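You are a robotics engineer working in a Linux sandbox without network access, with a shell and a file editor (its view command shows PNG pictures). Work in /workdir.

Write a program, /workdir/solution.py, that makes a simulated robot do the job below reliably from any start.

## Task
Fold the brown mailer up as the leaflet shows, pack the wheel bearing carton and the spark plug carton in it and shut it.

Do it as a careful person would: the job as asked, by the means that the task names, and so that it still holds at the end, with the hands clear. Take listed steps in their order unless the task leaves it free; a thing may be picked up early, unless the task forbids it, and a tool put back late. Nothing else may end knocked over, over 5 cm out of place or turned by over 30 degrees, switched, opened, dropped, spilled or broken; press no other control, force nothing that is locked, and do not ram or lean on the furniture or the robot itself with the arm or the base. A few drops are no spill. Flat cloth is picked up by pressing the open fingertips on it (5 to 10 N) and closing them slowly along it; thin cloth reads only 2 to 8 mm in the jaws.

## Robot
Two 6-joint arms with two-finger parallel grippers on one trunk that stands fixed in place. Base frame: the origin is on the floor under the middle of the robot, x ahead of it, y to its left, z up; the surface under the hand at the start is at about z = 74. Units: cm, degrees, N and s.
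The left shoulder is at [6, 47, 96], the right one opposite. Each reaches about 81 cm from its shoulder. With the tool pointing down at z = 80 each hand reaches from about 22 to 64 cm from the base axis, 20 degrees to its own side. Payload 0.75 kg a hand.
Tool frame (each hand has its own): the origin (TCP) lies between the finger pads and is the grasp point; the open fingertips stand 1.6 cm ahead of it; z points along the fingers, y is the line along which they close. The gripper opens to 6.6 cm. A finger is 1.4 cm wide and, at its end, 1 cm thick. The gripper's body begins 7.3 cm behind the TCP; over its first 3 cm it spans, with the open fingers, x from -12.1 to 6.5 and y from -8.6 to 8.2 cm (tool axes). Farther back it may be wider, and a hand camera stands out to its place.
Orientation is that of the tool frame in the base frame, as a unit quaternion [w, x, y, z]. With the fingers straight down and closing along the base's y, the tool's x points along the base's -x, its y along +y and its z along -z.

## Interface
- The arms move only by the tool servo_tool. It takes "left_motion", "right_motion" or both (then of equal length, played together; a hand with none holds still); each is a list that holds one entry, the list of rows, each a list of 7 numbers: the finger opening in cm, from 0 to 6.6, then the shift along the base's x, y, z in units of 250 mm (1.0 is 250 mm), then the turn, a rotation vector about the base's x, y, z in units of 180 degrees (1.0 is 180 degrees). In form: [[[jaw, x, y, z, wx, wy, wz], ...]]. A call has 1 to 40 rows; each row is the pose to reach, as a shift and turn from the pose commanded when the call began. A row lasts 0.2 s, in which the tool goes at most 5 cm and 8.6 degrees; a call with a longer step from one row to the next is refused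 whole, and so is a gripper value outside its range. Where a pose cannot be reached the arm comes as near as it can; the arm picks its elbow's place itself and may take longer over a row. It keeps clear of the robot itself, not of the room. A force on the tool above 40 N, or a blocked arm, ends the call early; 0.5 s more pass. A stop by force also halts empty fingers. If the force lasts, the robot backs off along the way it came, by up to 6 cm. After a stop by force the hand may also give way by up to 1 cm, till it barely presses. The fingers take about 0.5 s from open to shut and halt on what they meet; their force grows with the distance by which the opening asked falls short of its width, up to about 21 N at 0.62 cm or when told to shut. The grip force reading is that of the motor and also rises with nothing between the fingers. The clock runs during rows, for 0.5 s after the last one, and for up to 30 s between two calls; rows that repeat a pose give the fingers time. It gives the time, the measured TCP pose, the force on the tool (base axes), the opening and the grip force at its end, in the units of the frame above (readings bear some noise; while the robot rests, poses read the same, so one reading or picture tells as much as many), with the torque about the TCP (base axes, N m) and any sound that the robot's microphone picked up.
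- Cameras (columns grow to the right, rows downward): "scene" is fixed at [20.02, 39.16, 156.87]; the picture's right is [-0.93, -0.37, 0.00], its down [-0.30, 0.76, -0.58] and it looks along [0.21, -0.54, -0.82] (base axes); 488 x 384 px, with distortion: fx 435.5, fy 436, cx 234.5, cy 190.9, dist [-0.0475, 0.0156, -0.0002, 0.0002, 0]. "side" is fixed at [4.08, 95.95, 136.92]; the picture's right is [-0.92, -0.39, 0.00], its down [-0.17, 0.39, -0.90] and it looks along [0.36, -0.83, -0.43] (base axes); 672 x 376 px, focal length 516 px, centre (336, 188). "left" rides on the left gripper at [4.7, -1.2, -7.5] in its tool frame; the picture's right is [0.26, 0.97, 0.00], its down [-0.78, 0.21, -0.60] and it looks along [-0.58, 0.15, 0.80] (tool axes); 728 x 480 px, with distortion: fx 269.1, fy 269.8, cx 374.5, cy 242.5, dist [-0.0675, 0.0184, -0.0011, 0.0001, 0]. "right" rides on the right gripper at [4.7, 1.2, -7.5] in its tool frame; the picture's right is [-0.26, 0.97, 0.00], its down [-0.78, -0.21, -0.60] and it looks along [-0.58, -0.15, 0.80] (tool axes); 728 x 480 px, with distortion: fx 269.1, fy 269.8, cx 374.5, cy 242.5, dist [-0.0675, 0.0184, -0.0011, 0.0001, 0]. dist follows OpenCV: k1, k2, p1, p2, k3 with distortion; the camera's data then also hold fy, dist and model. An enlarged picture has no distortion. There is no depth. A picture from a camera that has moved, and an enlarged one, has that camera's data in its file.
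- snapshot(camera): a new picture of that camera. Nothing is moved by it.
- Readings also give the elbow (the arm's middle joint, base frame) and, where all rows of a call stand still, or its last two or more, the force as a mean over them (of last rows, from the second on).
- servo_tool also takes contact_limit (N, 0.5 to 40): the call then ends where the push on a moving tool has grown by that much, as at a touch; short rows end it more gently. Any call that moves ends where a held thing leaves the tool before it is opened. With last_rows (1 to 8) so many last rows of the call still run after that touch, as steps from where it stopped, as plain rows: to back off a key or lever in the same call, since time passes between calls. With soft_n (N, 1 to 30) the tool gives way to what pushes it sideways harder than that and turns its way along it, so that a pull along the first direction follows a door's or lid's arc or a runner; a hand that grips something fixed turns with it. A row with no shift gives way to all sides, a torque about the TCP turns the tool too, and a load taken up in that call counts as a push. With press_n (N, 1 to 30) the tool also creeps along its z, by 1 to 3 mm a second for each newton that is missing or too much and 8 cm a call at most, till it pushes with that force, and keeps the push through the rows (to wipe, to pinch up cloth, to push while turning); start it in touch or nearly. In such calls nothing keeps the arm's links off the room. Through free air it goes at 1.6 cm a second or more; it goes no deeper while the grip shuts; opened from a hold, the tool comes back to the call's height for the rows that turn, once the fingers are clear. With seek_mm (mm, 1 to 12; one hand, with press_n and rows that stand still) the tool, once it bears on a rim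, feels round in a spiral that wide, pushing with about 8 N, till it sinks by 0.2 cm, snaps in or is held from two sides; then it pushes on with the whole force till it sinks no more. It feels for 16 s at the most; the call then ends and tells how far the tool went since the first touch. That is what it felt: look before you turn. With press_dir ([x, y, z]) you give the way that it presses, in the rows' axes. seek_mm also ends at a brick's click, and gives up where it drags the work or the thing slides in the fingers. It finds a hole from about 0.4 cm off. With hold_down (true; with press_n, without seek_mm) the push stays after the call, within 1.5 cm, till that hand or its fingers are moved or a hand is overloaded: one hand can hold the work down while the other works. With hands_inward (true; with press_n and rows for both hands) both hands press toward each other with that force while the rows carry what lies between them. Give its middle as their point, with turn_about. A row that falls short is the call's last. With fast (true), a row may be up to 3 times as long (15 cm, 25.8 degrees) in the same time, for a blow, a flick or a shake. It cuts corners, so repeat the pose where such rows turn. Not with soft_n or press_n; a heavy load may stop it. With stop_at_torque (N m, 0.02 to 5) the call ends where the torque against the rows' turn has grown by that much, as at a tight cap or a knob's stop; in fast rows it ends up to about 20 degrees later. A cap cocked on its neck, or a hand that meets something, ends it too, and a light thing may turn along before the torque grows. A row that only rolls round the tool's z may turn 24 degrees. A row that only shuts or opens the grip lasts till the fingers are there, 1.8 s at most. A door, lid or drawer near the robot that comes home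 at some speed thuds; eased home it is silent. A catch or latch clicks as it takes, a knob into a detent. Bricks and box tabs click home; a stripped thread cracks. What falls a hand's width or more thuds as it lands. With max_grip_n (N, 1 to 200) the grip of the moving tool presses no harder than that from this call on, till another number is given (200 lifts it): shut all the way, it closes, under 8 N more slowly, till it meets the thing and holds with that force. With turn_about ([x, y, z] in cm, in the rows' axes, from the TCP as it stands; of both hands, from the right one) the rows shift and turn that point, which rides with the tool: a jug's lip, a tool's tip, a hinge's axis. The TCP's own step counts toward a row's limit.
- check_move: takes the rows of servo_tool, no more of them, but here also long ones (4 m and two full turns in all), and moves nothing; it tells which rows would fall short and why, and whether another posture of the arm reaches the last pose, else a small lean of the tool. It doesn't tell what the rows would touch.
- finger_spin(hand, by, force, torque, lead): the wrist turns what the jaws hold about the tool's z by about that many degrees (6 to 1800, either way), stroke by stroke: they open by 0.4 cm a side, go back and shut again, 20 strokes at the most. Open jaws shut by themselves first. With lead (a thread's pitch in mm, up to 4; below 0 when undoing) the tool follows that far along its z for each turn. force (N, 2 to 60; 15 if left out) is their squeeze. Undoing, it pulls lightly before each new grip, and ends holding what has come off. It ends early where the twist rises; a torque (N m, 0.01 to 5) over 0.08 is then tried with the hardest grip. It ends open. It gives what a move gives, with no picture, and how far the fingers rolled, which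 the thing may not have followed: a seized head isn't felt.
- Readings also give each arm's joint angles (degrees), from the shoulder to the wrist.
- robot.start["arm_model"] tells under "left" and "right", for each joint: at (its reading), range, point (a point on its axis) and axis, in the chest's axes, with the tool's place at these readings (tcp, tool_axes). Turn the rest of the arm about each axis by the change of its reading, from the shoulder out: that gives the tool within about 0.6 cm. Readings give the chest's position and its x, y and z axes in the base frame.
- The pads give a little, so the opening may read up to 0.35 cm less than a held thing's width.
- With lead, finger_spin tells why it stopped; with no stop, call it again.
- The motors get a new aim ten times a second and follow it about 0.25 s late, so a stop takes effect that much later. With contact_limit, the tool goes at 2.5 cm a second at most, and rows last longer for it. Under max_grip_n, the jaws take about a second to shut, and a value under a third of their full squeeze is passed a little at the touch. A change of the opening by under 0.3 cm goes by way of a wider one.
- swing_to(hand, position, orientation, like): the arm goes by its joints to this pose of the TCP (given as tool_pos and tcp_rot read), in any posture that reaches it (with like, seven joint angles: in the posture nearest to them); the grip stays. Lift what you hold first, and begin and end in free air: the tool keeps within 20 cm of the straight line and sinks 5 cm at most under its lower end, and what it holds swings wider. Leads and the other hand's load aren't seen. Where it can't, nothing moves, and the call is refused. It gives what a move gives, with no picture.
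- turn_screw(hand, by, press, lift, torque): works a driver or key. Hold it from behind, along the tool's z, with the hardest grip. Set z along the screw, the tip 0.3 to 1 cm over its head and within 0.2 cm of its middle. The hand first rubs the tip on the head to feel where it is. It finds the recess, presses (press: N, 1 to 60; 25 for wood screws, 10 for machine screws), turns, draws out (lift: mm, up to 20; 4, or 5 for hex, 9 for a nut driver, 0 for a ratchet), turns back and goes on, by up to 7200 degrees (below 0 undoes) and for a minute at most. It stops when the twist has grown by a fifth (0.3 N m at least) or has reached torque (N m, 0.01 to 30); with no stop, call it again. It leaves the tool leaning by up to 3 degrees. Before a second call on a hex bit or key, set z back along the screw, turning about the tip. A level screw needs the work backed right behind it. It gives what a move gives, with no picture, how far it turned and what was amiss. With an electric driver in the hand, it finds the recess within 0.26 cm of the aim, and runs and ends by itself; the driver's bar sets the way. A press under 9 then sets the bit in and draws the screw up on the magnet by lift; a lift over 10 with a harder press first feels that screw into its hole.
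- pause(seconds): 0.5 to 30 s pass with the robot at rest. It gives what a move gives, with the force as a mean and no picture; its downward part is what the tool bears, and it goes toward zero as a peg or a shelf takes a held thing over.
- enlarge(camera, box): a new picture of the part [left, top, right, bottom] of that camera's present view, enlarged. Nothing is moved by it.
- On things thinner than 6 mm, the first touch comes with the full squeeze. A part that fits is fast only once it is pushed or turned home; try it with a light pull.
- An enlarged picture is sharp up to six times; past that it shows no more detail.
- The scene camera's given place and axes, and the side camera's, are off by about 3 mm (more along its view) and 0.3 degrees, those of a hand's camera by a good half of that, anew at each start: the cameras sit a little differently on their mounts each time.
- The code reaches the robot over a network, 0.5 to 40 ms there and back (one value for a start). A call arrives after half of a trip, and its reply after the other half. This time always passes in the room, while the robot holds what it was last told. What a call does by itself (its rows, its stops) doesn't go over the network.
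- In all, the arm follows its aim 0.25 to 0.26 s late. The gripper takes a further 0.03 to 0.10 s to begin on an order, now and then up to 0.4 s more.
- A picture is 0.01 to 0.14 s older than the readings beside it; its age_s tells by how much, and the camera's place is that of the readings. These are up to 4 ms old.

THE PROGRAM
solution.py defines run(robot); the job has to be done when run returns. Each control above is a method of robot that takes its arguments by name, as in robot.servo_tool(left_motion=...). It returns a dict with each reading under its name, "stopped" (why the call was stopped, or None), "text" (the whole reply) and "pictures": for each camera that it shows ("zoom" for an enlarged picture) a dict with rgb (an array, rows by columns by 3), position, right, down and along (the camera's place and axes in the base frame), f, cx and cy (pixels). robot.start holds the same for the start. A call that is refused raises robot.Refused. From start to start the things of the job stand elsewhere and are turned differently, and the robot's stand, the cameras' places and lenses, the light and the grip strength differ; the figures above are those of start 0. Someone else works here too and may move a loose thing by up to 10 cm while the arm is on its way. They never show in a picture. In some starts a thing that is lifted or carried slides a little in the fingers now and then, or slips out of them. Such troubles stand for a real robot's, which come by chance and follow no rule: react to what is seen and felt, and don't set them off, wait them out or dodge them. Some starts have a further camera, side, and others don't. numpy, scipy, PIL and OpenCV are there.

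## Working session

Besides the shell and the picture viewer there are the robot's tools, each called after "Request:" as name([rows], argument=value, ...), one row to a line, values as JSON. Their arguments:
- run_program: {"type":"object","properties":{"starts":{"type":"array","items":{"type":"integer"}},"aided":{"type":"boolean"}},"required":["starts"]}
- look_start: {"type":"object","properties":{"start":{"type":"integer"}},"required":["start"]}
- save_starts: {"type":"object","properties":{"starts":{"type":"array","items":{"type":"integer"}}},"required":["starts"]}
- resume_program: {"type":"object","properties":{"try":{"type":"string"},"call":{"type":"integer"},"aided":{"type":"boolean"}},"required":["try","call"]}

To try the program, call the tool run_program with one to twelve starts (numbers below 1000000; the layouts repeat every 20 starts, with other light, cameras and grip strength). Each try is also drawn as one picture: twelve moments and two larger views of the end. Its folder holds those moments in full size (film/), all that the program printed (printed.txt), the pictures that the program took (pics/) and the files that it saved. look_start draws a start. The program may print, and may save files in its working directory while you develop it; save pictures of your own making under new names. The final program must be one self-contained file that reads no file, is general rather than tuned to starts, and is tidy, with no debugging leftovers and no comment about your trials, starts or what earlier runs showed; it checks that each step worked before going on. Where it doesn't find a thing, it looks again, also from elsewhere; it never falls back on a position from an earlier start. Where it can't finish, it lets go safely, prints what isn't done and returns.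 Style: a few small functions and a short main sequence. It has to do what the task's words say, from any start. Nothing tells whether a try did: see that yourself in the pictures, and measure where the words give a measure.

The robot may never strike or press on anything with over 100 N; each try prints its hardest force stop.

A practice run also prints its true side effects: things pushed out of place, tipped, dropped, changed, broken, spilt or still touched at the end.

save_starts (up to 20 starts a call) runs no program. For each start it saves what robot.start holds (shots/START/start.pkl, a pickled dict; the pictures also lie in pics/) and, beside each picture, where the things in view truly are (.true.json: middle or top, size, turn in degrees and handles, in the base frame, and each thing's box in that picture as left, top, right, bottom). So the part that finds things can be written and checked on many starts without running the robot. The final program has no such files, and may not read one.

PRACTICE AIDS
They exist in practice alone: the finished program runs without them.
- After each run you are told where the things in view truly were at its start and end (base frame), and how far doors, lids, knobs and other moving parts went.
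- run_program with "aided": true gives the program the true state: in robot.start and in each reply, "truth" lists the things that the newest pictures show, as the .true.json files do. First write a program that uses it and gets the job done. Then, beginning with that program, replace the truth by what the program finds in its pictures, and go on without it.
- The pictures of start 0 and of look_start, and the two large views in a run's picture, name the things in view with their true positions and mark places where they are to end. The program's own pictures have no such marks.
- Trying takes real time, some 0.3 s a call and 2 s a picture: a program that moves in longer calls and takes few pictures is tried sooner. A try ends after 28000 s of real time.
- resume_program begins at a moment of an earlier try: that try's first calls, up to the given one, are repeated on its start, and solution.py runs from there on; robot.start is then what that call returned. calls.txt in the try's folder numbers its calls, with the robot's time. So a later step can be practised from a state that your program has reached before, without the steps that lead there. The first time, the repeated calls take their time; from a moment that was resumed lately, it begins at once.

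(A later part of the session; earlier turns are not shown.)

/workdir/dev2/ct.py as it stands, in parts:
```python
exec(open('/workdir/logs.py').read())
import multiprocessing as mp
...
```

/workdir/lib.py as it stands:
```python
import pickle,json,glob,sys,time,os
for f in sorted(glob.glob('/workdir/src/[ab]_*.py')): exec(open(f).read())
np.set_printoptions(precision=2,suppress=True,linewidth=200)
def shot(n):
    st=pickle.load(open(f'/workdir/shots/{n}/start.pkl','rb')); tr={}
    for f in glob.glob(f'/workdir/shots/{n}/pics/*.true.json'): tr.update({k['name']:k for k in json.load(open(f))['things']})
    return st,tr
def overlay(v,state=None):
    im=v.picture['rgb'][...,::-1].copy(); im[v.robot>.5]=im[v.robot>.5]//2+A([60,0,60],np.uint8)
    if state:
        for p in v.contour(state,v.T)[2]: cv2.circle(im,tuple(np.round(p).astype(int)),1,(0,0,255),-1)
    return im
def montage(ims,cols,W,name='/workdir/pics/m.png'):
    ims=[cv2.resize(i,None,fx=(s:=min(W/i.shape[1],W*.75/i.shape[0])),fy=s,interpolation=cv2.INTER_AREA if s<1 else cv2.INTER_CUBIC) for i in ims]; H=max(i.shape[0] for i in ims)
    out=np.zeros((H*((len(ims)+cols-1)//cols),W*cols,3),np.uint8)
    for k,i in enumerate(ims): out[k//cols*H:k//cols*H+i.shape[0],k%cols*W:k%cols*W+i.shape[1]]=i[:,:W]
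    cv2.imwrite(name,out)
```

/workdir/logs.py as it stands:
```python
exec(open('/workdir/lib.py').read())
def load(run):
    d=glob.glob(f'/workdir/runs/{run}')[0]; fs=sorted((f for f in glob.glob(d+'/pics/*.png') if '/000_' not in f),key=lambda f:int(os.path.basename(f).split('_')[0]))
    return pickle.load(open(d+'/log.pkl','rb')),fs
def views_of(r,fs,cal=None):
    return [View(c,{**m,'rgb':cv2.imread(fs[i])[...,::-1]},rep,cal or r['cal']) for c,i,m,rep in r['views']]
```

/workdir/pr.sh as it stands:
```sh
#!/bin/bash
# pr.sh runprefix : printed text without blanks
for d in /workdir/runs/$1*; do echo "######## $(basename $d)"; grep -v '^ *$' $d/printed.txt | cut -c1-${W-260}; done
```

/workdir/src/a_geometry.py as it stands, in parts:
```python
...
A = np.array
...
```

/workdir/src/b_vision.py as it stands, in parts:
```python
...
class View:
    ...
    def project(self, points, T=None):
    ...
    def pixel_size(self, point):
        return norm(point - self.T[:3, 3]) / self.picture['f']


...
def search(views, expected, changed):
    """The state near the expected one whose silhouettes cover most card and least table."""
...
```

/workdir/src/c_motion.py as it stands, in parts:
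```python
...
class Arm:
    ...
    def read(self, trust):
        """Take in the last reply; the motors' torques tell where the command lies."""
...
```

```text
truly, parts that move: brown mailer back wall turns from 90 (shut) to 0 (open) degrees: -0 at the start, -0.7 to 149.3 on the way, 90.6 at the end; brown mailer lid turns from 90 (shut) to 0 (open) degrees: -0 at the start, -2.6 to 92 on the way, 92 at the end; brown mailer right back ear turns from 90 (shut) to 0 (open) degrees: 0 at the start, -7.5 to 143.6 on the way, 89.4 at the end; brown mailer right lid wing turns from 90 (shut) to 0 (open) degrees: 0 at the start, -12.2 to 153.9 on the way, 91 at the end; brown mailer left back ear turns from 90 (shut) to 0 (open) degrees: 0 at the start, -19.6 to 148 on the way, 89.4 at the end; brown mailer left lid wing turns from 90 (shut) to 0 (open) degrees: 0 at the start, -1.3 to 158.4 on the way, 92.1 at the end; brown mailer tuck flap turns from 90 (shut) to 0 (open) degrees: -0 at the start, -0 to 121 on the way, 87.3 at the end; brown mailer right outer wall turns from 90 (shut) to 0 (open) degrees: -0 at the start, -1.4 to 90.6 on the way, 89.5 at the end
=87 lid=92 x=37.7 
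  look a98 t1304 [] lid=86 Ltop=83 Rfe=82 y=0.9 
The mailer is packed and shut.

start 37: the program ran to its end; ended at 1131 s after 723 calls; force stops 2, the hardest at 40 N; side effects: none; picture: runs/050_start37/film.png
truly, at the start (base frame, cm): brown mailer middle [42.1, 11.3, 74.1], turned -159.0 degrees; wheel bearing carton middle [41.1, -21.5, 74.8], turned -74.0 degrees; brown mailer inside top [42.3, 11.0, 74.2], turned -159.0 degrees; spark plug carton middle [31.9, -21.0, 75.0], turned -16.0 degrees; brown mailer right lid wing middle [38.3, -6.2, 74.1], turned to 0.0 degrees (shut 90.0, open 0.0); brown mailer right back ear middle [35.2, 0.8, 74.1], turned to 0.0 degrees (shut 90.0, open 0.0); brown mailer right wall top middle [28.4, 6.0, 74.1], turned to -0.0 degrees (shut 90.0, open 0.0); brown mailer right outer wall middle [31.4, 7.2, 74.1], turned to -0.0 degrees (shut 90.0, open 0.0); brown mailer right inner wall middle [25.5, 4.9, 74.1], turned to -0.0 degrees (shut 90.0, open 0.0); brown mailer right front ear middle [29.9, 14.5, 74.1], turned to -0.0 degrees (shut 90.0, open 0.0); brown mailer tuck flap middle [50.1, -9.3, 74.1], turned to -0.0 degrees (shut 90.0, open 0.0); brown mailer lid middle [47.5, -2.6, 74.1], turned to -0.0 degrees (shut 90.0, open 0.0); brown mailer front wall middle [39.4, 18.4, 74.1], turned to 0.0 degrees (shut 90.0, open 0.0); brown mailer back wall middle [44.9, 4.3, 74.1], turned to -0.0 degrees (shut 90.0, open 0.0); brown mailer left lid wing middle [56.8, 0.9, 74.1], turned to 0.0 degrees (shut 90.0, open 0.0); brown mailer left front ear middle [49.1, 21.9, 74.1], turned to -0.0 degrees (shut 90.0, open 0.0)
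truly, at the end (base frame, cm): brown mailer middle [38.1, -3.8, 74.1], turned -91.0 degrees; wheel bearing carton middle [54.9, -26.9, 74.8], turned -89.0 degrees; brown mailer inside top [38.5, -3.8, 74.2], turned -91.0 degrees; spark plug carton middle [29.1, -26.8, 75.0], turned 0.0 degrees; brown mailer right lid wing middle [42.2, -13.8, 84.5], turned to 0.8 degrees (shut 90.0, open 0.0); brown mailer tuck flap middle [42.2, -3.9, 91.6], turned to -0.0 degrees (shut 90.0, open 0.0); brown mailer left lid wing middle [42.5, 6.0, 84.5], turned to 1.3 degrees (shut 90.0, open 0.0); brown mailer right front ear middle [35.1, -12.1, 77.0], turned to 90.8 degrees (shut 90.0, open 0.0); brown mailer lid middle [42.4, -3.9, 84.5], turned to 1.1 degrees (shut 90.0, open 0.0); brown mailer right back ear middle [40.5, -12.3, 76.8], turned to 87.5 degrees (shut 90.0, open 0.0); brown mailer right inner wall middle [37.8, -21.7, 74.2], turned to 0.1 degrees (shut 90.0, open 0.0); brown mailer right wall top middle [37.9, -18.5, 74.1], turned to 0.2 degrees (shut 90.0, open 0.0); brown mailer right outer wall middle [37.9, -15.4, 74.1], turned to 0.4 degrees (shut 90.0, open 0.0); brown mailer left wall top middle [38.2, 4.6, 80.0], turned to 94.0 degrees (shut 90.0, open 0.0); brown mailer left outer wall middle [38.2, 4.8, 77.1], turned to 89.6 degrees (shut 90.0, open 0.0); brown mailer left front ear middle [35.4, 4.6, 77.0], turned to 89.4 degrees (shut 90.0, open 0.0)
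truly, parts that move: brown mailer right lid wing turns from 90 (shut) to 0 (open) degrees: 0 at the start, -12.2 to 80.8 on the way, 0.8 at the end; brown mailer right back ear turns from 90 (shut) to 0 (open) degrees: 0 at the start, -6.9 to 147.4 on the way, 87.5 at the end; brown mailer right wall top turns from 90 (shut) to 0 (open) degrees: -0 at the start, -0 to 0.5 on the way, 0.2 at the end; brown mailer right outer wall turns from 90 (shut) to 0 (open) degrees: -0 at the start, -1.8 to 4.1 on the way, 0.4 at the end; brown mailer right inner wall turns from 90 (shut) to 0 (open) degrees: -0 at the start, -0 to 0.3 on the way, 0.1 at the end; brown mailer right front ear turns from 90 (shut) to 0 (open) degrees: -0 at the start, -5.4 to 152.6 on the way, 90.8 at the end; brown mailer tuck flap turns from 90 (shut) to 0 (open) degrees: -0 at the start, -0 to 0.1 on the way, -0 at the end; brown mailer lid turns from 90 (shut) to 0 (open) degrees: -0 at the start, -2.3 to 7.1 on the way, 1.1 at the end
aring carton'], pack ['spark plug carton'], fold_tuck [-1], fold_wing [-1], fold_wing [1], shut []
```

```bash
cd /workdir; for s in 21 25 37; do W=200 ./pr.sh 050_start$s | awk '/^===== 11/{p=1} p||/^####/' | grep -v 'heard: click' | head -24; done
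```

```text
######## 050_start21
===== 11 roll_side[-1] call 421 t692
  .pushed t703 [l0.2/16N/j0.0 r0.9/13N/j0.2] back=92 
  .before t719 [l0.3/7N/j0.0 r0.9/13N/j0.2] back=79 
  .down 12 t739 [l1.3/19N/j0.7 r0.9/13N/j0.2] Linn=99 Ltop=82 Lout=90 
  TEXT t746 ['stopped in row 11 (left hand): the force on the tool passed its limit at 40 N (the readings are from after the stop); the commanded pose is now the measured one']
  .down 20 t746 [l0.0/2N/j0.6 r0.9/3N/j0.2]  
  .top pressed t753 [l1.6/21N/j0.0 r0.9/3N/j0.2] x=38.5 y=-4.3 yaw=-92 
  .top pressed t758 [l1.5/22N/j0.0 r0.9/4N/j0.2]  
  look a89 t766 [r0.9/1N/j0.2] Lout=81 Ltop=50 Linn=50 !Linn=100 !Ltop=79
  # latched None
roll_side [-1]: the left top crease stands at 50 degrees
  look a93 t781 [] Lout=91 Lfe=85 !Ltop=79
===== 11 roll_side[-1] call 474 t781
  look a90 t791 [r0.2/6N/j3.0]  !Ltop=79
  look a91 t799 [r0.7/15N/j0.2] x=37.6 !Linn=100 !Ltop=79
  .pushed t809 [l0.1/15N/j0.0 r0.7/13N/j0.2] Linn=100 front=87 back=91 Ltop=79 y=-3.6 
  TEXT t825 ['left hand out of reach, approached as far as the arm can: row 6 (row 6: joint 6 at its end (1 is at the shoulder); short by 2.2 cm and 1.0 degrees)']
  .before t825 [l1.8/12N/j6.6 r0.7/11N/j0.2] back=86 Lfe=89 
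  TEXT t826 ['left hand out of reach, approached as far as the arm can: row 1 (row 1: joint 6 at its end (1 is at the shoulder); short by 2.0 cm and 1.0 degrees)']
  TEXT t827 ['left hand out of reach, approached as far as the arm can: row 3 (row 3: joint 6 at its end (1 is at the shoulder); short by 2.7 cm and 1.0 degrees)']
  TEXT t831 ['stopped in row 5 (left hand): the force on the tool passed its limit at 40 N (the readings are from after the stop); the commanded pose is now the measured one']
  .down 12 t831 [l0.0/10N/j0.0 r0.7/2N/j0.2] x=38.2 y=-4.2 
  TEXT t833 ['stopped in row 6 (left hand): the force on the tool passed its limit at 40 N (the readings are from after the stop); the commanded pose is now the measured one']
######## 050_start25
===== 11 roll_side[-1] call 363 t648
  .pushed t658 [l0.2/16N/j0.0 r0.7/13N/j0.2] Ltop=5 back=92 x=38.0 
  .before t674 [l0.1/5N/j0.0 r0.7/11N/j0.2] back=79 
  .down 12 t690 [l1.2/20N/j0.6 r0.7/13N/j0.2] Ltop=82 Lout=90 Linn=99 
  .down 20 t696 [l2.0/40N/j0.6 r0.7/13N/j0.2] x=38.3 yaw=-91 
  .top pressed t703 [l1.5/23N/j0.0 r0.7/11N/j0.2] Linn=94 
  .top pressed t708 [l1.5/23N/j0.0 r0.7/12N/j0.2] Ltop=86 
  look a89 t716 [r0.7/11N/j0.2] Ltop=52 Linn=50 y=-4.3 !Ltop=82 !Linn=97
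  # latched None
roll_side [-1]: the left top crease stands at 52 degrees
  look a94 t731 []  !Ltop=82
===== 11 roll_side[-1] call 416 t731
  look a91 t741 [r0.2/5N/j3.0]  !Ltop=82
  look a90 t748 [r0.7/8N/j0.1] x=37.6 y=-3.9 !Ltop=82 !Linn=97
  .pushed t758 [l0.1/16N/j0.0 r0.7/10N/j0.1] Ltop=82 back=91 Linn=97 y=-3.5 
  TEXT t774 ['left hand out of reach, approached as far as the arm can: row 6 (row 6: joint 6 at its end (1 is at the shoulder); short by 2.1 cm and 1.0 degrees)']
  .before t774 [l1.7/12N/j6.6 r0.7/9N/j0.1]  
  TEXT t775 ['left hand out of reach, approached as far as the arm can: row 1 (row 1: joint 6 at its end (1 is at the shoulder); short by 2.4 cm and 0.0 degrees)']
  TEXT t776 ['left hand out of reach, approached as far as the arm can: row 3 (row 3: joint 6 at its end (1 is at the shoulder); short by 2.4 cm and 1.0 degrees)']
  .down 12 t780 [l0.0/4N/j0.0 r0.7/3N/j0.1] Ltop=87 Linn=92 x=38.6 y=-4.3 
  look a30 t790 [r0.7/5N/j0.1] back=80 Lout=57 x=38.3 y=-7.0 e-0.0,-3.6,0 !Rout=12 !Lout=90 !back=91
roll_side [-1]: the mailer is not seen well enough
  look a96 t804 [] front=92 back=89 Lout=91 Lfe=86 x=37.7 y=-3.8 
######## 050_start37
===== 11 roll_side[-1] call 418 t685
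  .pushed t695 [l0.1/16N/j0.0 r0.9/12N/j0.1] Lout=45 Lwin=5 Ltop=7 back=92 Rwin=1 
  .before t711 [l0.2/6N/j0.0 r0.9/10N/j0.1] back=80 
  .down 12 t730 [l1.7/26N/j0.7 r0.9/11N/j0.1] Lout=90 Lwin=-0 Ltop=85 Linn=96 
  TEXT t737 ['stopped in row 11 (left hand): the force on the tool passed its limit at 40 N (the readings are from after the stop); the commanded pose is now the measured one']
  .down 20 t737 [l0.0/4N/j0.6 r0.9/2N/j0.1]  
  .top pressed t744 [l1.5/18N/j0.0 r0.9/2N/j0.1] x=38.7 y=-4.1 
  .top pressed t749 [l1.5/21N/j0.0 r0.9/3N/j0.1] yaw=-92 
  look a77 t757 [r0.9/2N/j0.1] Lout=81 Ltop=50 Linn=50 Lwin=-22 Rwin=-3 !Linn=98 !Ltop=81
  # latched None
roll_side [-1]: the left top crease stands at 50 degrees
  look a88 t772 [] front=88 tuck=-9 Lout=92 Lfe=84 !Lwin=-0 !Ltop=81 !tuck=-0
===== 11 roll_side[-1] call 471 t772
  look a86 t782 [r0.2/5N/j3.0]  !Ltop=81 !tuck=-0
  look a83 t789 [r0.8/14N/j0.1] x=37.8 !Linn=98 !Ltop=81
  .pushed t799 [l0.2/16N/j0.0 r0.8/15N/j0.1] Lwin=5 Linn=98 Ltop=81 back=91 Rwin=1 y=-3.6 
  .before t814 [l0.3/6N/j6.6 r0.8/12N/j0.1] Lfe=89 
  TEXT t815 ['left hand out of reach, approached as far as the arm can: row 1 (row 1: joint 6 at its end (1 is at the shoulder); short by 0.7 cm and 1.0 degrees)']
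  .down 12 t826 [l1.9/22N/j0.7 r0.8/15N/j0.1] Ltop=88 Linn=92 x=38.2 
  look a55 t834 [r0.8/13N/j0.1] back=82 Lfe=83 Lwin=16 y=-3.9 !back=89
roll_side [-1]: the mailer is not seen well enough
  look a86 t849 [] back=90 lid=7 tuck=-24 Lbe=85 Lwin=-10 Rwin=-5 !Lwin=1 !tuck=-0 !Lfe=89
===== 11 roll_side[-1] call 521 t849
```

```bash
cd /workdir; for s in 21 25 37; do W=170 ./pr.sh 050_start$s | awk '/^===== 12/{p=1} p||/^####/' | grep -v 'heard: click' | sed 's/; the commanded pose.*//; s/(the readings are.*//' | head -16; done; echo; for d in runs/050*; do echo "$d: $(grep -v '^ *$' $d/printed.txt | grep -E '^=====.*roll|\.down|\.top|latched|heard: click|\.before' | sed -E 's/===== ([0-9]+).*/|\1/; s/.*heard: click.*/CLICK/; s/ *\.down ([0-9]+) t[0-9]+ \[[^]]*\]/d\1/; s/ *\.top pressed.*/top/; s/ *# latched.*//; s/ *\.before t[0-9]+ \[[^]]*\].*back=([0-9]+).*/b\1/; s/ *\.before.*//; s/ [LR](out|wi|fe|be)n?=[0-9-]+//g; s/ (x|y|yaw|back|front|lid)=[0-9.-]+//g' | tr '\n' ' ' | tr -s ' ')"; done
```

```text
######## 050_start21
######## 050_start25
######## 050_start37

runs/050_start21:  .top t332 [l0.4/12N/j0.0 r0.6/20N/j0.1] |11 b79 d12 Linn=99 Ltop=82 d20 top top |11 b86 d12 |11 d12 |11 d12 |11 b87 d12 Linn=96 Ltop=83 CLICK 
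runs/050_start23:  .top t230 [l0.1/13N/j0.0 r0.6/18N/j0.1] |11 CLICK d12 Linn=90 Ltop=91 |13 CLICK d12 Rtop=89 Rinn=92 
runs/050_start24:  .top t327 [l0.3/12N/j0.0 r0.8/17N/j0.2] |11 CLICK d12 Linn=84 Ltop=96 |13 d12 Rtop=82 Rinn=88 CLICK d20 Rtop=90 
runs/050_start25:  .top t234 [l0.4/12N/j0.0 r0.7/22N/j0.1] |11 b79 d12 Ltop=82 Linn=99 d20 top top |11 CLICK d12 Ltop=87 Linn=92 |11 d12 |11 d12 |11 
runs/050_start27:  .top t251 [l0.5/12N/j0.0 r0.5/19N/j0.2] |11 CLICK d12 Ltop=90 Linn=91 |13 CLICK d12 Rtop=89 Rinn=92 
runs/050_start29:  .top t275 [l0.4/11N/j0.0 r0.8/22N/j0.1] |11 CLICK d12 Ltop=95 Linn=86 |13 d12 Rtop=83 Rinn=87 CLICK d20 Rtop=90 
runs/050_start32:  .top t271 [l0.1/12N/j0.0 r0.7/17N/j0.2] |11 b87 CLICK d12 Ltop=91 Linn=89 |13 CLICK d12 Rtop=89 Rinn=91 
runs/050_start33:  .top t244 [l0.4/12N/j0.0 r0.5/17N/j0.2] |11 CLICK d12 Linn=87 Ltop=94 |13 CLICK d12 Rtop=89 Rinn=91 
runs/050_start34:  .top t306 [l0.3/13N/j0.0 r1.0/19N/j0.1] |11 d12 Ltop=81 Linn=89 CLICK d20 Ltop=90 |13 CLICK d12 Rinn=92 Rtop=88 
runs/050_start35:  .top t294 [l0.3/12N/j0.0 r0.7/20N/j0.1] |11 b83 CLICK d12 Linn=92 Ltop=89 |13 CLICK d12 Rinn=92 Rtop=88 
runs/050_start36:  .top t378 [l0.3/11N/j0.0 r0.6/20N/j0.2] |11 CLICK d12 Linn=91 Ltop=89 |13 CLICK d12 Rtop=88 Rinn=92 
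runs/050_start37:  .top t338 [l0.3/12N/j0.0 r0.6/21N/j0.1] |11 b80 d12 Ltop=85 Linn=96 d20 top top |11 CLICK d12 Ltop=88 Linn=92 |11 d12 d20 top top |11 d12 d20 top top |11 d12 d20 top top 
```

```bash
cd /workdir; cat > /tmp/a.py <<'E'
exec(open('/workdir/logs.py').read())
for run in ('050_start21','050_start25','050_start37','050_start27','050_start35','050_start33','049_start25','049_start21'):
    L,fs=load(run); out=[]; last=None
    for r in L:
        if r['kind'] in('look','peek') and re.search('raise_back|ear|side',r['step']) and 'back' in r['fresh']:
            if r['step']!=last: out.append('|'+r['step'].replace('fold_','').replace('raise_','').replace(' ','')); last=r['step']
            out.append(r.get('tag','')[:3]+'%d'%r['true']['back'])
            if r.get('tag')=='before': break
    print(run[2:],' '.join(out))
E
python3 /tmp/a.py
```

```text
0_start21 |back[] 0 0 132 bot139 pre144 |ear[1,-1] 88 86 86 |ear[1,1] 81 |ear[-1,-1] 81 81 81 |ear[-1,1] 80 |side[-1] 80 |roll_side[-1] pus92 bef79
0_start25 |back[] 0 132 bot141 pre145 |ear[1,-1] 88 85 85 |ear[1,1] 88 88 86 80 |ear[-1,-1] 80 80 80 |ear[-1,1] 80 |side[-1] 80 |roll_side[-1] pus92 bef78
0_start37 |back[] 0 132 bot141 pre145 |ear[1,-1] 88 85 85 |ear[1,1] 81 |ear[-1,-1] 81 81 81 |ear[-1,1] 81 |side[-1] 81 |roll_side[-1] pus92 bef79
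0_start27 |back[] 0 132 bot142 pre146 |ear[1,-1] 89 86 86 |ear[1,1] 81 |ear[-1,-1] 81 81 81 |ear[-1,1] 83 |side[-1] 82 |roll_side[-1] pus92 bef89
0_start35 |set_aside['wheelbearingcarton'] 0 |back[] 0 127 bot137 pre142 |ear[1,-1] 86 84 84 |ear[1,1] 80 |ear[-1,-1] 80 79 79 |ear[-1,1] 80 |side[-1] 79 |roll_side[-1] pus92 bef83
0_start33 |back[] 0 130 bot139 pre143 |ear[1,-1] 87 86 86 |ear[1,1] 81 |ear[-1,-1] 81 80 80 |ear[-1,1] 82 |side[-1] 81 |roll_side[-1] pus92 bef88
9_start25 |back[] 0 134 pre144 |ears[1] 88 85 81 |ears[-1] 81 81 80 |side[-1] 79 |roll_side[-1] pus92 bef88
9_start21 |back[] 0 132 pre142 |ears[1] 87 85 81 |ears[-1] 80 80 79 |side[-1] 79 |roll_side[-1] pus92 bef87
```

```bash
cd /workdir; cat > /tmp/a.py <<'E'
exec(open('/workdir/logs.py').read())
ims=[]
for run in ('050_start25','050_start37','050_start27'):
    L,fs=load(run)
    i=[k for k,r in enumerate(L) if r.get('tag')=='pushed'][0]
    print(run,{k:round(v,1) for k,v in L[i-1]['found'].items() if k in('x','y','yaw','back','lid','left wing','left outer','front')},{k:round(v,1) for k,v in L[i-1]['true'].items() if k in('x','y','yaw','back','lid','left wing','front')})
    for r in L[i:i+2]:
        print('  ',r['tag'],{k:round(v,1) for k,v in r['true'].items() if k in r['fresh'] and k in('back','lid','left wing','left back ear','right back ear','front','left outer')})
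        vs=views_of(r,fs); ims.append(vs[-1].picture['rgb'][...,::-1])
montage(ims,2,520)
E
python3 /tmp/a.py; sed -n 362,378p runs/050_start25/calls.txt | tr '\n' ';'
```

```text
050_start25 {'front': 85.8, 'back': 80.6, 'lid': -0.4, 'left outer': 50, 'left wing': -1.4, 'x': 37.8, 'y': -4.1, 'yaw': -91.2} {'front': 86.6, 'back': 80.2, 'lid': 0.3, 'left wing': -1.4, 'x': np.float64(38.0), 'y': np.float64(-3.8), 'yaw': np.float64(-90.7)}
   pushed {'front': 87.0, 'back': 92.3, 'left outer': 45.6, 'left back ear': 91.7, 'left wing': 0.9, 'right back ear': 87.4}
   before {'front': 86.3, 'back': 78.8, 'lid': 0.3, 'left outer': 45.5, 'right back ear': 87.4}
050_start37 {'front': 86.2, 'back': 81.6, 'lid': 5.4, 'left outer': 50, 'left wing': -21.8, 'x': 38.2, 'y': -3.9, 'yaw': -90.6} {'front': 86.5, 'back': 81.1, 'lid': 0.4, 'left wing': -21.8, 'x': np.float64(38.2), 'y': np.float64(-3.8), 'yaw': np.float64(-90.5)}
   pushed {'front': 87.2, 'back': 92.3, 'left outer': 45.2, 'left back ear': 89.6, 'left wing': 4.7, 'right back ear': 87.8}
   before {'front': 86.2, 'back': 79.8, 'lid': 0.9, 'left outer': 45.1, 'right back ear': 87.8}
050_start27 {'front': 87.1, 'back': 82.3, 'lid': 2.8, 'left outer': 90, 'left wing': -23.0, 'x': 37.9, 'y': -4.0, 'yaw': -91.4} {'front': 86.6, 'back': 82.7, 'lid': 0.6, 'left wing': -23.0, 'x': np.float64(38.1), 'y': np.float64(-4.4), 'yaw': np.float64(-92.0)}
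   pushed {'front': 87.4, 'back': 92.3, 'left outer': 43.9, 'left back ear': 88.1, 'left wing': 3.1, 'right back ear': 89.9}
   before {'front': 86.2, 'back': 89.7, 'lid': 0.9, 'left wing': 1.4, 'right back ear': 89.9}
362 647.7 s enlarge;363 647.8 s snapshot;364 651.2 s servo_tool;365 653.3 s servo_tool;366 654.9 s servo_tool;367 657.8 s servo_tool;368 657.8 s enlarge;369 657.9 s enlarge;370 661.5 s pause;371 666.0 s servo_tool;372 668.2 s servo_tool;373 672.1 s servo_tool;374 673.8 s servo_tool;375 673.9 s enlarge;376 674.0 s enlarge;377 675.2 s servo_tool;378 683.8 s servo_tool;
```

View /workdir/pics/m.png

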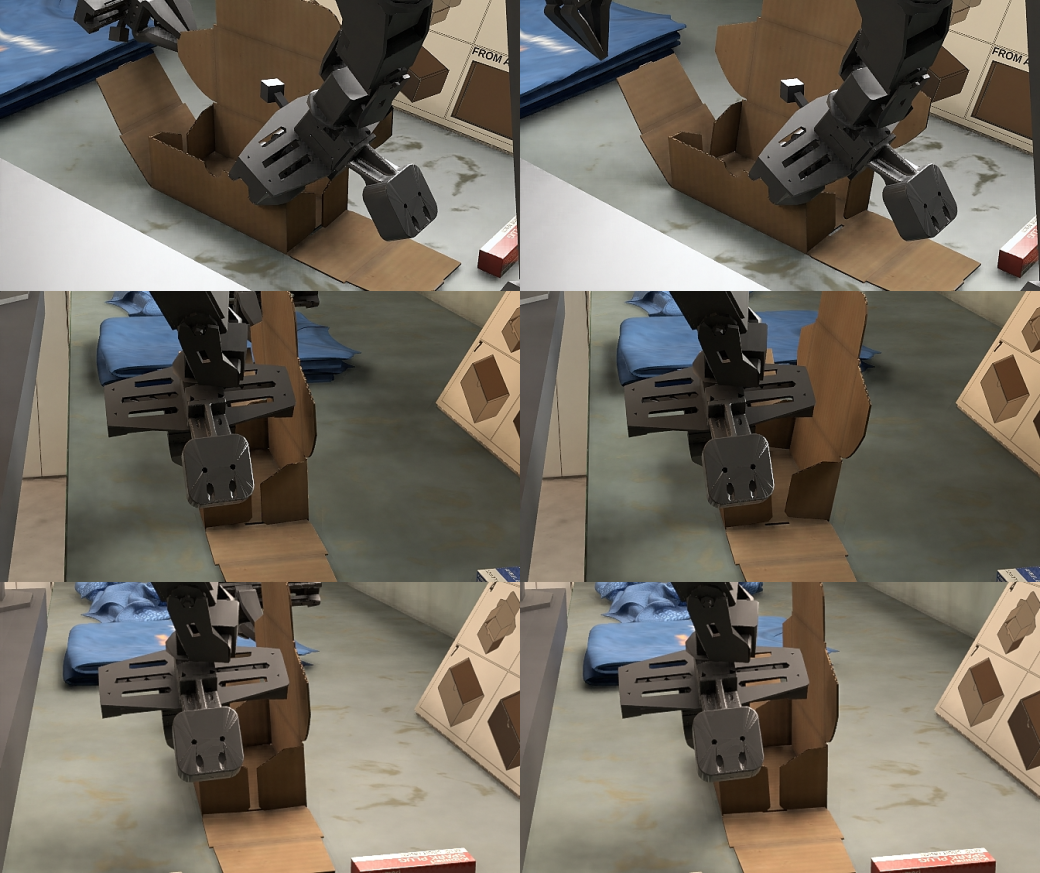

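```bash
cd /workdir; cat > /tmp/a.py <<'E'
exec(open('/workdir/logs.py').read())
ims=[]
for run,t in (('050_start25',790),('050_start37',834)):
    L,fs=load(run)
    r=[r for r in L if r['kind']=='look' and abs(r['t']-t)<1][0]
    vs=views_of(r,fs); print({k:round(v) for k,v in r['true'].items()}, [v.camera for v in vs])
    ims+=[overlay(v,r['found']) for v in vs if v.camera!='side']
montage(ims,2,520)
E
python3 /tmp/a.py; W=190 ./pr.sh 050_start25 | awk '/t780/{p=1} p' | sed 's/; the commanded pose.*//; s/(the readings are.*//' | head -30
```

```text
{'front': 91, 'back': 91, 'lid': 1, 'tuck': 0, 'left outer': 90, 'left top': 87, 'left inner': 92, 'left front ear': 90, 'left back ear': 92, 'left wing': 0, 'right outer': 12, 'right top': 0, 'right inner': 0, 'right front ear': 91, 'right back ear': 87, 'right wing': 1, 'x': 38, 'y': -3, 'yaw': -90} ['scene', 'side', 'left']
{'front': 87, 'back': 89, 'lid': 1, 'tuck': -6, 'left outer': 88, 'left top': 87, 'left inner': 92, 'left front ear': 89, 'left back ear': 89, 'left wing': 16, 'right outer': 0, 'right top': 0, 'right inner': 0, 'right front ear': 91, 'right back ear': 88, 'right wing': 1, 'x': 38, 'y': -4, 'yaw': -91} ['scene', 'side', 'left']
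  TEXT t780 ['heard: click', 'stopped in row 10 (left hand): the force on the tool passed its limit at 41 N 
  .down 12 t780 [l0.0/4N/j0.0 r0.7/3N/j0.1] Ltop=87 Linn=92 x=38.6 y=-4.3 
  look a30 t790 [r0.7/5N/j0.1] back=80 Lout=57 x=38.3 y=-7.0 e-0.0,-3.6,0 !Rout=12 !Lout=90 !back=91
roll_side [-1]: the mailer is not seen well enough
  look a96 t804 [] front=92 back=89 Lout=91 Lfe=86 x=37.7 y=-3.8 
===== 11 roll_side[-1] call 465 t804
  look a94 t814 [r0.2/5N/j3.0]  
  look a91 t820 [r0.7/14N/j0.1] front=87 
  .pushed t829 [l0.1/16N/j0.0 r0.7/13N/j0.1] Lwin=4 
  TEXT t844 ['left hand out of reach, approached as far as the arm can: row 6 (row 6: joint 6 at its end (1 is at the shoulder); short by 1.2 cm and 1.0 degrees)']
  .before t844 [l1.2/7N/j6.6 r0.7/11N/j0.1] Lwin=-0 
  TEXT t845 ['left hand out of reach, approached as far as the arm can: row 1 (row 1: joint 6 at its end (1 is at the shoulder); short by 1.2 cm and 1.0 degrees)']
  TEXT t846 ['left hand out of reach, approached as far as the arm can: row 2 (row 2: joint 6 at its end (1 is at the shoulder); short by 1.1 cm and 1.0 degrees)']
  TEXT t850 ['stopped in row 5 (left hand): the force on the tool passed its limit at 40 N 
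  .down 12 t850 [l0.0/9N/j0.0 r0.7/3N/j0.1] x=38.6 y=-4.3 
  TEXT t852 ['stopped in row 7 (left hand): the force on the tool passed its limit at 40 N 
roll_side [-1]: stopped in row 7 (left hand): the force on the tool passed its limit at 40 N 
  look a96 t874 [] Rout=5 Rtop=8 x=38.1 y=-3.6 yaw=-89 
===== 11 roll_side[-1] call 512 t874
  look a94 t884 [r0.2/5N/j3.0] front=92 Rinn=-4 
  look a85 t890 [r0.7/13N/j0.1] front=86 x=37.4 
  .pushed t899 [l0.1/16N/j0.0 r0.7/12N/j0.1] Rtop=1 Lwin=6 
  TEXT t915 ['left hand out of reach, approached as far as the arm can: row 6 (row 6: joint 6 at its end (1 is at the shoulder); short by 2.0 cm and 0.0 degrees)']
  .before t915 [l1.6/11N/j6.6 r0.7/11N/j0.1] Lwin=1 
  TEXT t916 ['left hand out of reach, approached as far as the arm can: row 1 (row 1: joint 6 at its end (1 is at the shoulder); short by 1.0 cm and 1.0 degrees)']
  TEXT t917 ['left hand out of reach, approached as far as the arm can: row 2 (row 2: joint 6 at its end (1 is at the shoulder); short by 1.0 cm and 1.0 degrees)']
  TEXT t921 ['stopped in row 10 (left hand): the force on the tool passed its limit at 40 N 
  .down 12 t921 [l0.0/4N/j0.0 r0.7/4N/j0.1] x=38.5 y=-4.4 yaw=-93 
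  TEXT t923 ['stopped in row 8 (left hand): the force on the tool passed its limit at 40 N 
roll_side [-1]: stopped in row 8 (left hand): the force on the tool passed its limit at 40 N 
```

View /workdir/pics/m.png

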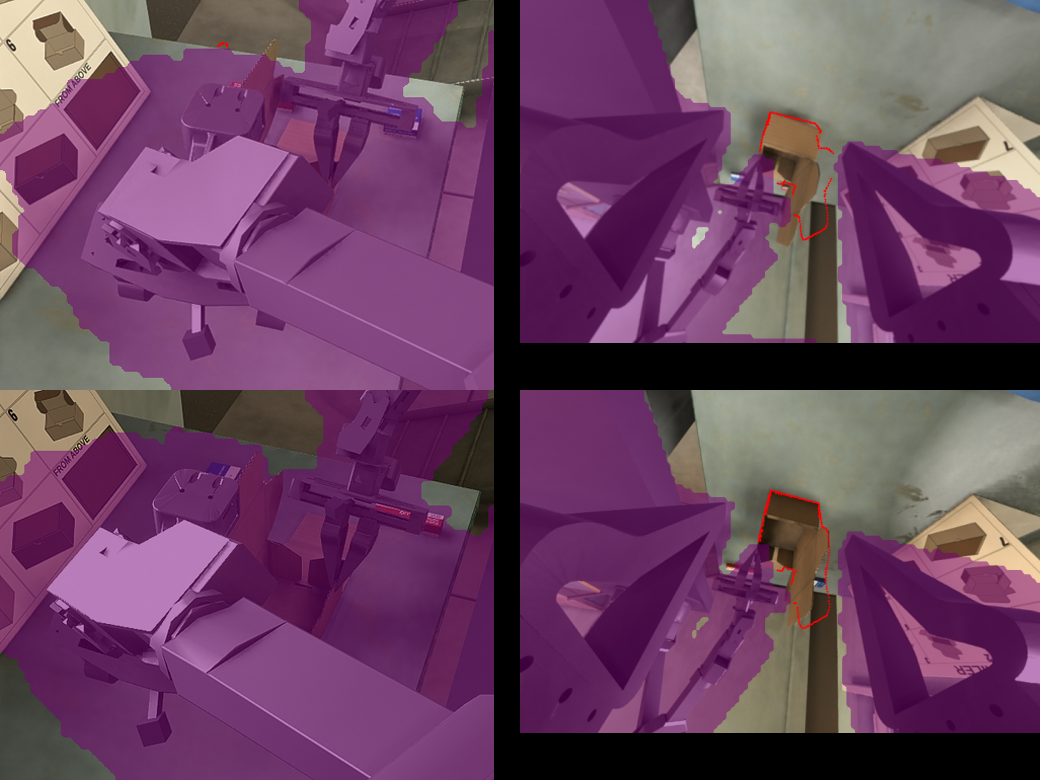

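```bash
cd /workdir; for s in 34 29 32; do W=150 ./pr.sh 050_start$s | awk '/^===== 15/{p=1} /^===== 16/{p=0} /^===== 19/{p=1} p||/^####/' | grep -v 'carton [ws]' | head -24; done; grep -hE '^[a-z_]+ \[' runs/050*/printed.txt | grep -v roll_side | cut -c1-140
```

```text
######## 050_start34
===== 15 pack['spark plug carton'] call 527 t878
  # gripped spark plug carton 2.11
  look a95 t900 [r0.1/12N/j2.1]  
  .placed t908 [r0.3/18N/j2.7] y=0.6 
  look a95 t916 [] y=1.1 
===== 19 shut[] call 644 t1074
  look a86 t1087 []  !tuck=44
  look a96 t1098 [l0.4/19N/j3.9] lid=31 tuck=93 
  .(46, 112) t1116 [l0.5/17N/j3.9 r0.3/19N/j0.0] tuck=105 lid=47 y=0.5 
  .(66, 116) t1118 [l0.6/16N/j3.9 r0.3/17N/j0.0] tuck=116 lid=65 
  .83 t1121 [l0.8/16N/j6.6 r0.3/15N/j0.0] tuck=100 lid=70 
  .pressed t1136 [l1.2/16N/j6.5] lid=79 x=37.3 
  look a97 t1167 [] lid=90 tuck=90 y=1.0 !Lwin=89
The mailer is packed and shut.
######## 050_start29
===== 15 pack['spark plug carton'] call 510 t872
  # gripped spark plug carton 2.1
  look a94 t894 [r0.1/14N/j2.1]  
  .placed t903 [r0.2/16N/j2.7] Ltop=94 Linn=85 x=37.7 
  look a95 t910 [] tuck=-3 Ltop=89 Linn=90 x=38.6 
===== 19 shut[] call 629 t1071
  look a97 t1085 []  
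  look a96 t1096 [l0.6/18N/j3.9] lid=30 tuck=86 
  .(46, 112) t1114 [l0.6/15N/j3.9 r0.1/21N/j0.0] lid=44 tuck=107 x=36.7 
  .(66, 116) t1117 [l0.8/13N/j3.9 r0.1/18N/j0.0] tuck=120 lid=61 
  .83 t1120 [l0.8/17N/j6.6 r0.1/15N/j0.0] tuck=100 lid=68 x=36.2 
  .pressed t1135 [l1.0/12N/j6.6] tuck=96 lid=81 
  look a95 t1167 [] lid=86 tuck=89 x=37.0 yaw=-89 
The mailer is packed and shut.
######## 050_start32
===== 15 pack['spark plug carton'] call 499 t847
  # gripped spark plug carton 2.11
  TEXT t864 ['stopped in row 3 (right hand): the held thing left the tool; the commanded pose is now the measured one']
pack ['spark plug carton']: stopped in row 3 (right hand): the held thing left the tool; the commanded pose is now the measured one
  look a88 t874 [] tuck=-2 Ltop=85 Lfe=84 Rfe=83 Rwin=10 
===== 15 pack['spark plug carton'] call 528 t874
  # gripped spark plug carton 2.12
  look a90 t895 [r0.2/12N/j2.1]  
  .placed t903 [r0.2/4N/j2.7] Ltop=90 Lfe=89 
  look a95 t911 [] Ltop=85 Lfe=83 
===== 19 shut[] call 645 t1071
  look a94 t1084 []  !Lfe=89 !Rfe=89
  look a95 t1095 [l0.5/18N/j3.9] lid=33 tuck=89 !Lfe=89 !Rfe=89
  .(46, 112) t1113 [l0.5/16N/j3.9 r0.0/20N/j0.0] tuck=108 lid=47 Ltop=90 
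  .(66, 116) t1116 [l0.7/14N/j4.0 r0.0/17N/j0.0] tuck=119 Lfe=89 lid=64 
  .83 t1118 [l1.0/13N/j6.6 r0.0/19N/j0.0] tuck=99 lid=69 
  .pressed t1133 [l1.2/18N/j6.6] lid=78 Rfe=89 x=37.3 
  look a97 t1165 [] lid=87 tuck=90 Ltop=84 Lfe=80 Rfe=79 !Lfe=89 !Rfe=89
The mailer is packed and shut.
fold_ear [1, 1]: the right back ear crease stands at 45 degrees
set_aside ['wheel bearing carton']: the carton is not in the fingers
pack ['spark plug carton']: stopped in row 3 (right hand): the held thing left the tool; the commanded pose is now the measured one
set_aside ['spark plug carton']: the carton is not in the fingers
set_aside ['wheel bearing carton']: the carton is not in the fingers
pack ['wheel bearing carton']: the carton is not in the fingers
pack ['wheel bearing carton']: stopped in row 6 (right hand): the held thing left the tool; the commanded pose is now the measured one
```

```bash
cd /workdir; for d in runs/050*; do grep -v '^ *$' $d/printed.txt | grep -B4 -E 'not in the fingers|held thing left.*\]$|ear crease' | cut -c1-130 | sed "s/^/${d: -2} /"; done | head -50; cat > /tmp/a.py <<'E'
exec(open('/workdir/logs.py').read())
ims=[]
for run in ('050_start34','050_start29','050_start32','050_start27'):
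    L,fs=load(run)
    r=[r for r in L if r['kind']=='look' and 'pack' in r['step']][-1]
    v=[v for v in views_of(r,fs) if v.camera=='right'][0]
    x,y=v.project(A([r['found']['x'],r['found']['y'],77.])).astype(int);h=int(11/v.pixel_size(A([37,0,77.])))
    ims.append(v.picture['rgb'][...,::-1][max(y-h*3//4,0):y+h*3//4,max(x-h,0):x+h])
    r=[r for r in L if r.get('tag')=='placed'][-1]; print(r['cartons']['spark plug carton'], r['true']['x'], r['true']['y'])
montage(ims,4,280)
E
python3 /tmp/a.py
```

```text
23   look a89 t576 [r0.7/12N/j0.2] Lout=47 
23 ===== 11 roll_side[-1] call 316 t576
23   .pushed t586 [l0.1/17N/j0.0 r0.7/11N/j0.2] back=92 Ltop=5 
23   .before t602 [l0.2/5N/j0.0 r0.7/10N/j0.2]  
23   TEXT t614 ['stopped in row 3 (left hand): the held thing left the tool; the commanded pose is now the measured one']
24   look a83 t789 [l0.8/10N/j0.2] back=86 tuck=-16 Rout=47 !tuck=-0 !lid=0
24 ===== 13 roll_side[1] call 473 t789
24   .pushed t798 [l0.8/9N/j0.2 r0.2/15N/j0.0] Rwin=20 Rtop=6 Linn=85 Ltop=95 
24   .before t813 [l0.8/9N/j0.2 r0.2/5N/j0.0] Rwin=11 lid=1 
24   TEXT t824 ['stopped in row 3 (right hand): the held thing left the tool; the commanded pose is now the measured one']
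25   look a87 t380 [l0.9/15N/j0.1] x=38.0 y=0.8 yaw=-89 
25   look a94 t413 [l0.9/8N/j0.1] Rfe=90 
25 ===== 7 fold_ear[1, 1] call 254 t413
25   look a94 t446 [l0.9/8N/j0.1] Rbe=90 x=38.5 !Rbe=55
25 fold_ear [1, 1]: the right back ear crease stands at 45 degrees
27   look a81 t602 [r0.8/11N/j0.2] Lout=47 !Rfe=80
27 ===== 11 roll_side[-1] call 337 t602
27   .pushed t612 [l0.1/17N/j0.0 r0.8/12N/j0.2] back=92 Ltop=6 Rfe=80 Lwin=3 y=-4.3 
27   .before t628 [l0.2/6N/j0.0 r0.8/10N/j0.2]  
27   TEXT t640 ['stopped in row 3 (left hand): the held thing left the tool; the commanded pose is now the measured one']
29   look a88 t761 [l0.8/12N/j0.1] Rout=48 x=38.2 
29 ===== 13 roll_side[1] call 431 t761
29   .pushed t771 [l0.8/12N/j0.1 r0.1/16N/j0.0] Rtop=5 Ltop=94 Linn=85 Rwin=18 x=37.2 
29   .before t786 [l0.8/11N/j0.1 r0.3/7N/j0.0] Rwin=10 
29   TEXT t798 ['stopped in row 3 (right hand): the held thing left the tool; the commanded pose is now the measured one']
32   carton wheel [ 47.17 -28.38] err [-0.05  0.06] -1 z 74.8 
32   carton spark [ 28.33 -21.67] err [0.01 0.08] 0 z 75.0 
32   carton wheel [ 47.12 -28.28] err [-0.1   0.16] 1 z 74.8 
32   # gripped wheel bearing carton 0.01
32 set_aside ['wheel bearing carton']: the carton is not in the fingers
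32 --
32   carton wheel None [37.2, -1.7, 75.0]
32   carton spark [ 29.05 -26.95] err [-0.07  0.2 ] 0 z 75.0 
32   carton spark [ 28.95 -27.05] err [-0.17  0.1 ] -1 z 75.0 
32   # gripped spark plug carton 2.11
32   TEXT t864 ['stopped in row 3 (right hand): the held thing left the tool; the commanded pose is now the measured one']
34   carton wheel [ 27.83 -26.88] err [-0.03  0.12] 0 z 74.8 
34   carton spark [ 40.83 -24.05] err [-0.03  0.16] 1 z 75.0 
34   carton spark [ 40.78 -24.07] err [-0.08  0.14] 0 z 75.0 
34   # gripped spark plug carton 0.02
34 set_aside ['spark plug carton']: the carton is not in the fingers
34 --
34   look a92 t651 [r0.6/12N/j0.2] Lout=45 
34 ===== 11 roll_side[-1] call 386 t651
34   .pushed t661 [l0.2/17N/j0.0 r0.6/11N/j0.2] Ltop=6 back=92 y=-4.4 
34   .before t677 [l0.2/6N/j0.0 r0.6/10N/j0.2]  
34   TEXT t689 ['stopped in row 3 (left hand): the held thing left the tool; the commanded pose is now the measured one']
35   carton wheel [ 37.83 -27.17] err [0.07 0.15] -2 z 74.8 
35   carton spark [ 25.43 -28.83] err [ 0.27 -0.02] 1 z 75.0 
35   carton wheel [ 38.5  -27.55] err [-4.07  3.26] 2 z 74.8 
{'name': 'spark plug carton', 'centre': [39.9, 3.7, 76.0], 'size': [8.8, 2.2, 2.0], 'yaw': -87.0, 'tilt': 11, 'foot_top_z': [74.2, 77.9]} 38.091887437642505 0.5944468565833191
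{'name': 'spark plug carton', 'centre': [39.6, 3.9, 76.0], 'size': [8.8, 2.2, 2.0], 'yaw': 91.0, 'tilt': 12, 'foot_top_z': [74.2, 77.9]} 37.70591219878883 0.7944284734127058
{'name': 'spark plug carton', 'centre': [39.5, 4.4, 76.0], 'size': [8.8, 2.2, 2.0], 'yaw': -89.0, 'tilt': 11, 'foot_top_z': [74.2, 77.9]} 37.65906849521595 1.1379529122851366
{'name': 'spark plug carton', 'centre': [41.3, 3.6, 75.3], 'size': [8.8, 2.2, 2.0], 'yaw': -88.0, 'tilt': 90, 'foot_top_z': [74.2, 76.4]} 37.99051182951257 0.43569875440924505
```

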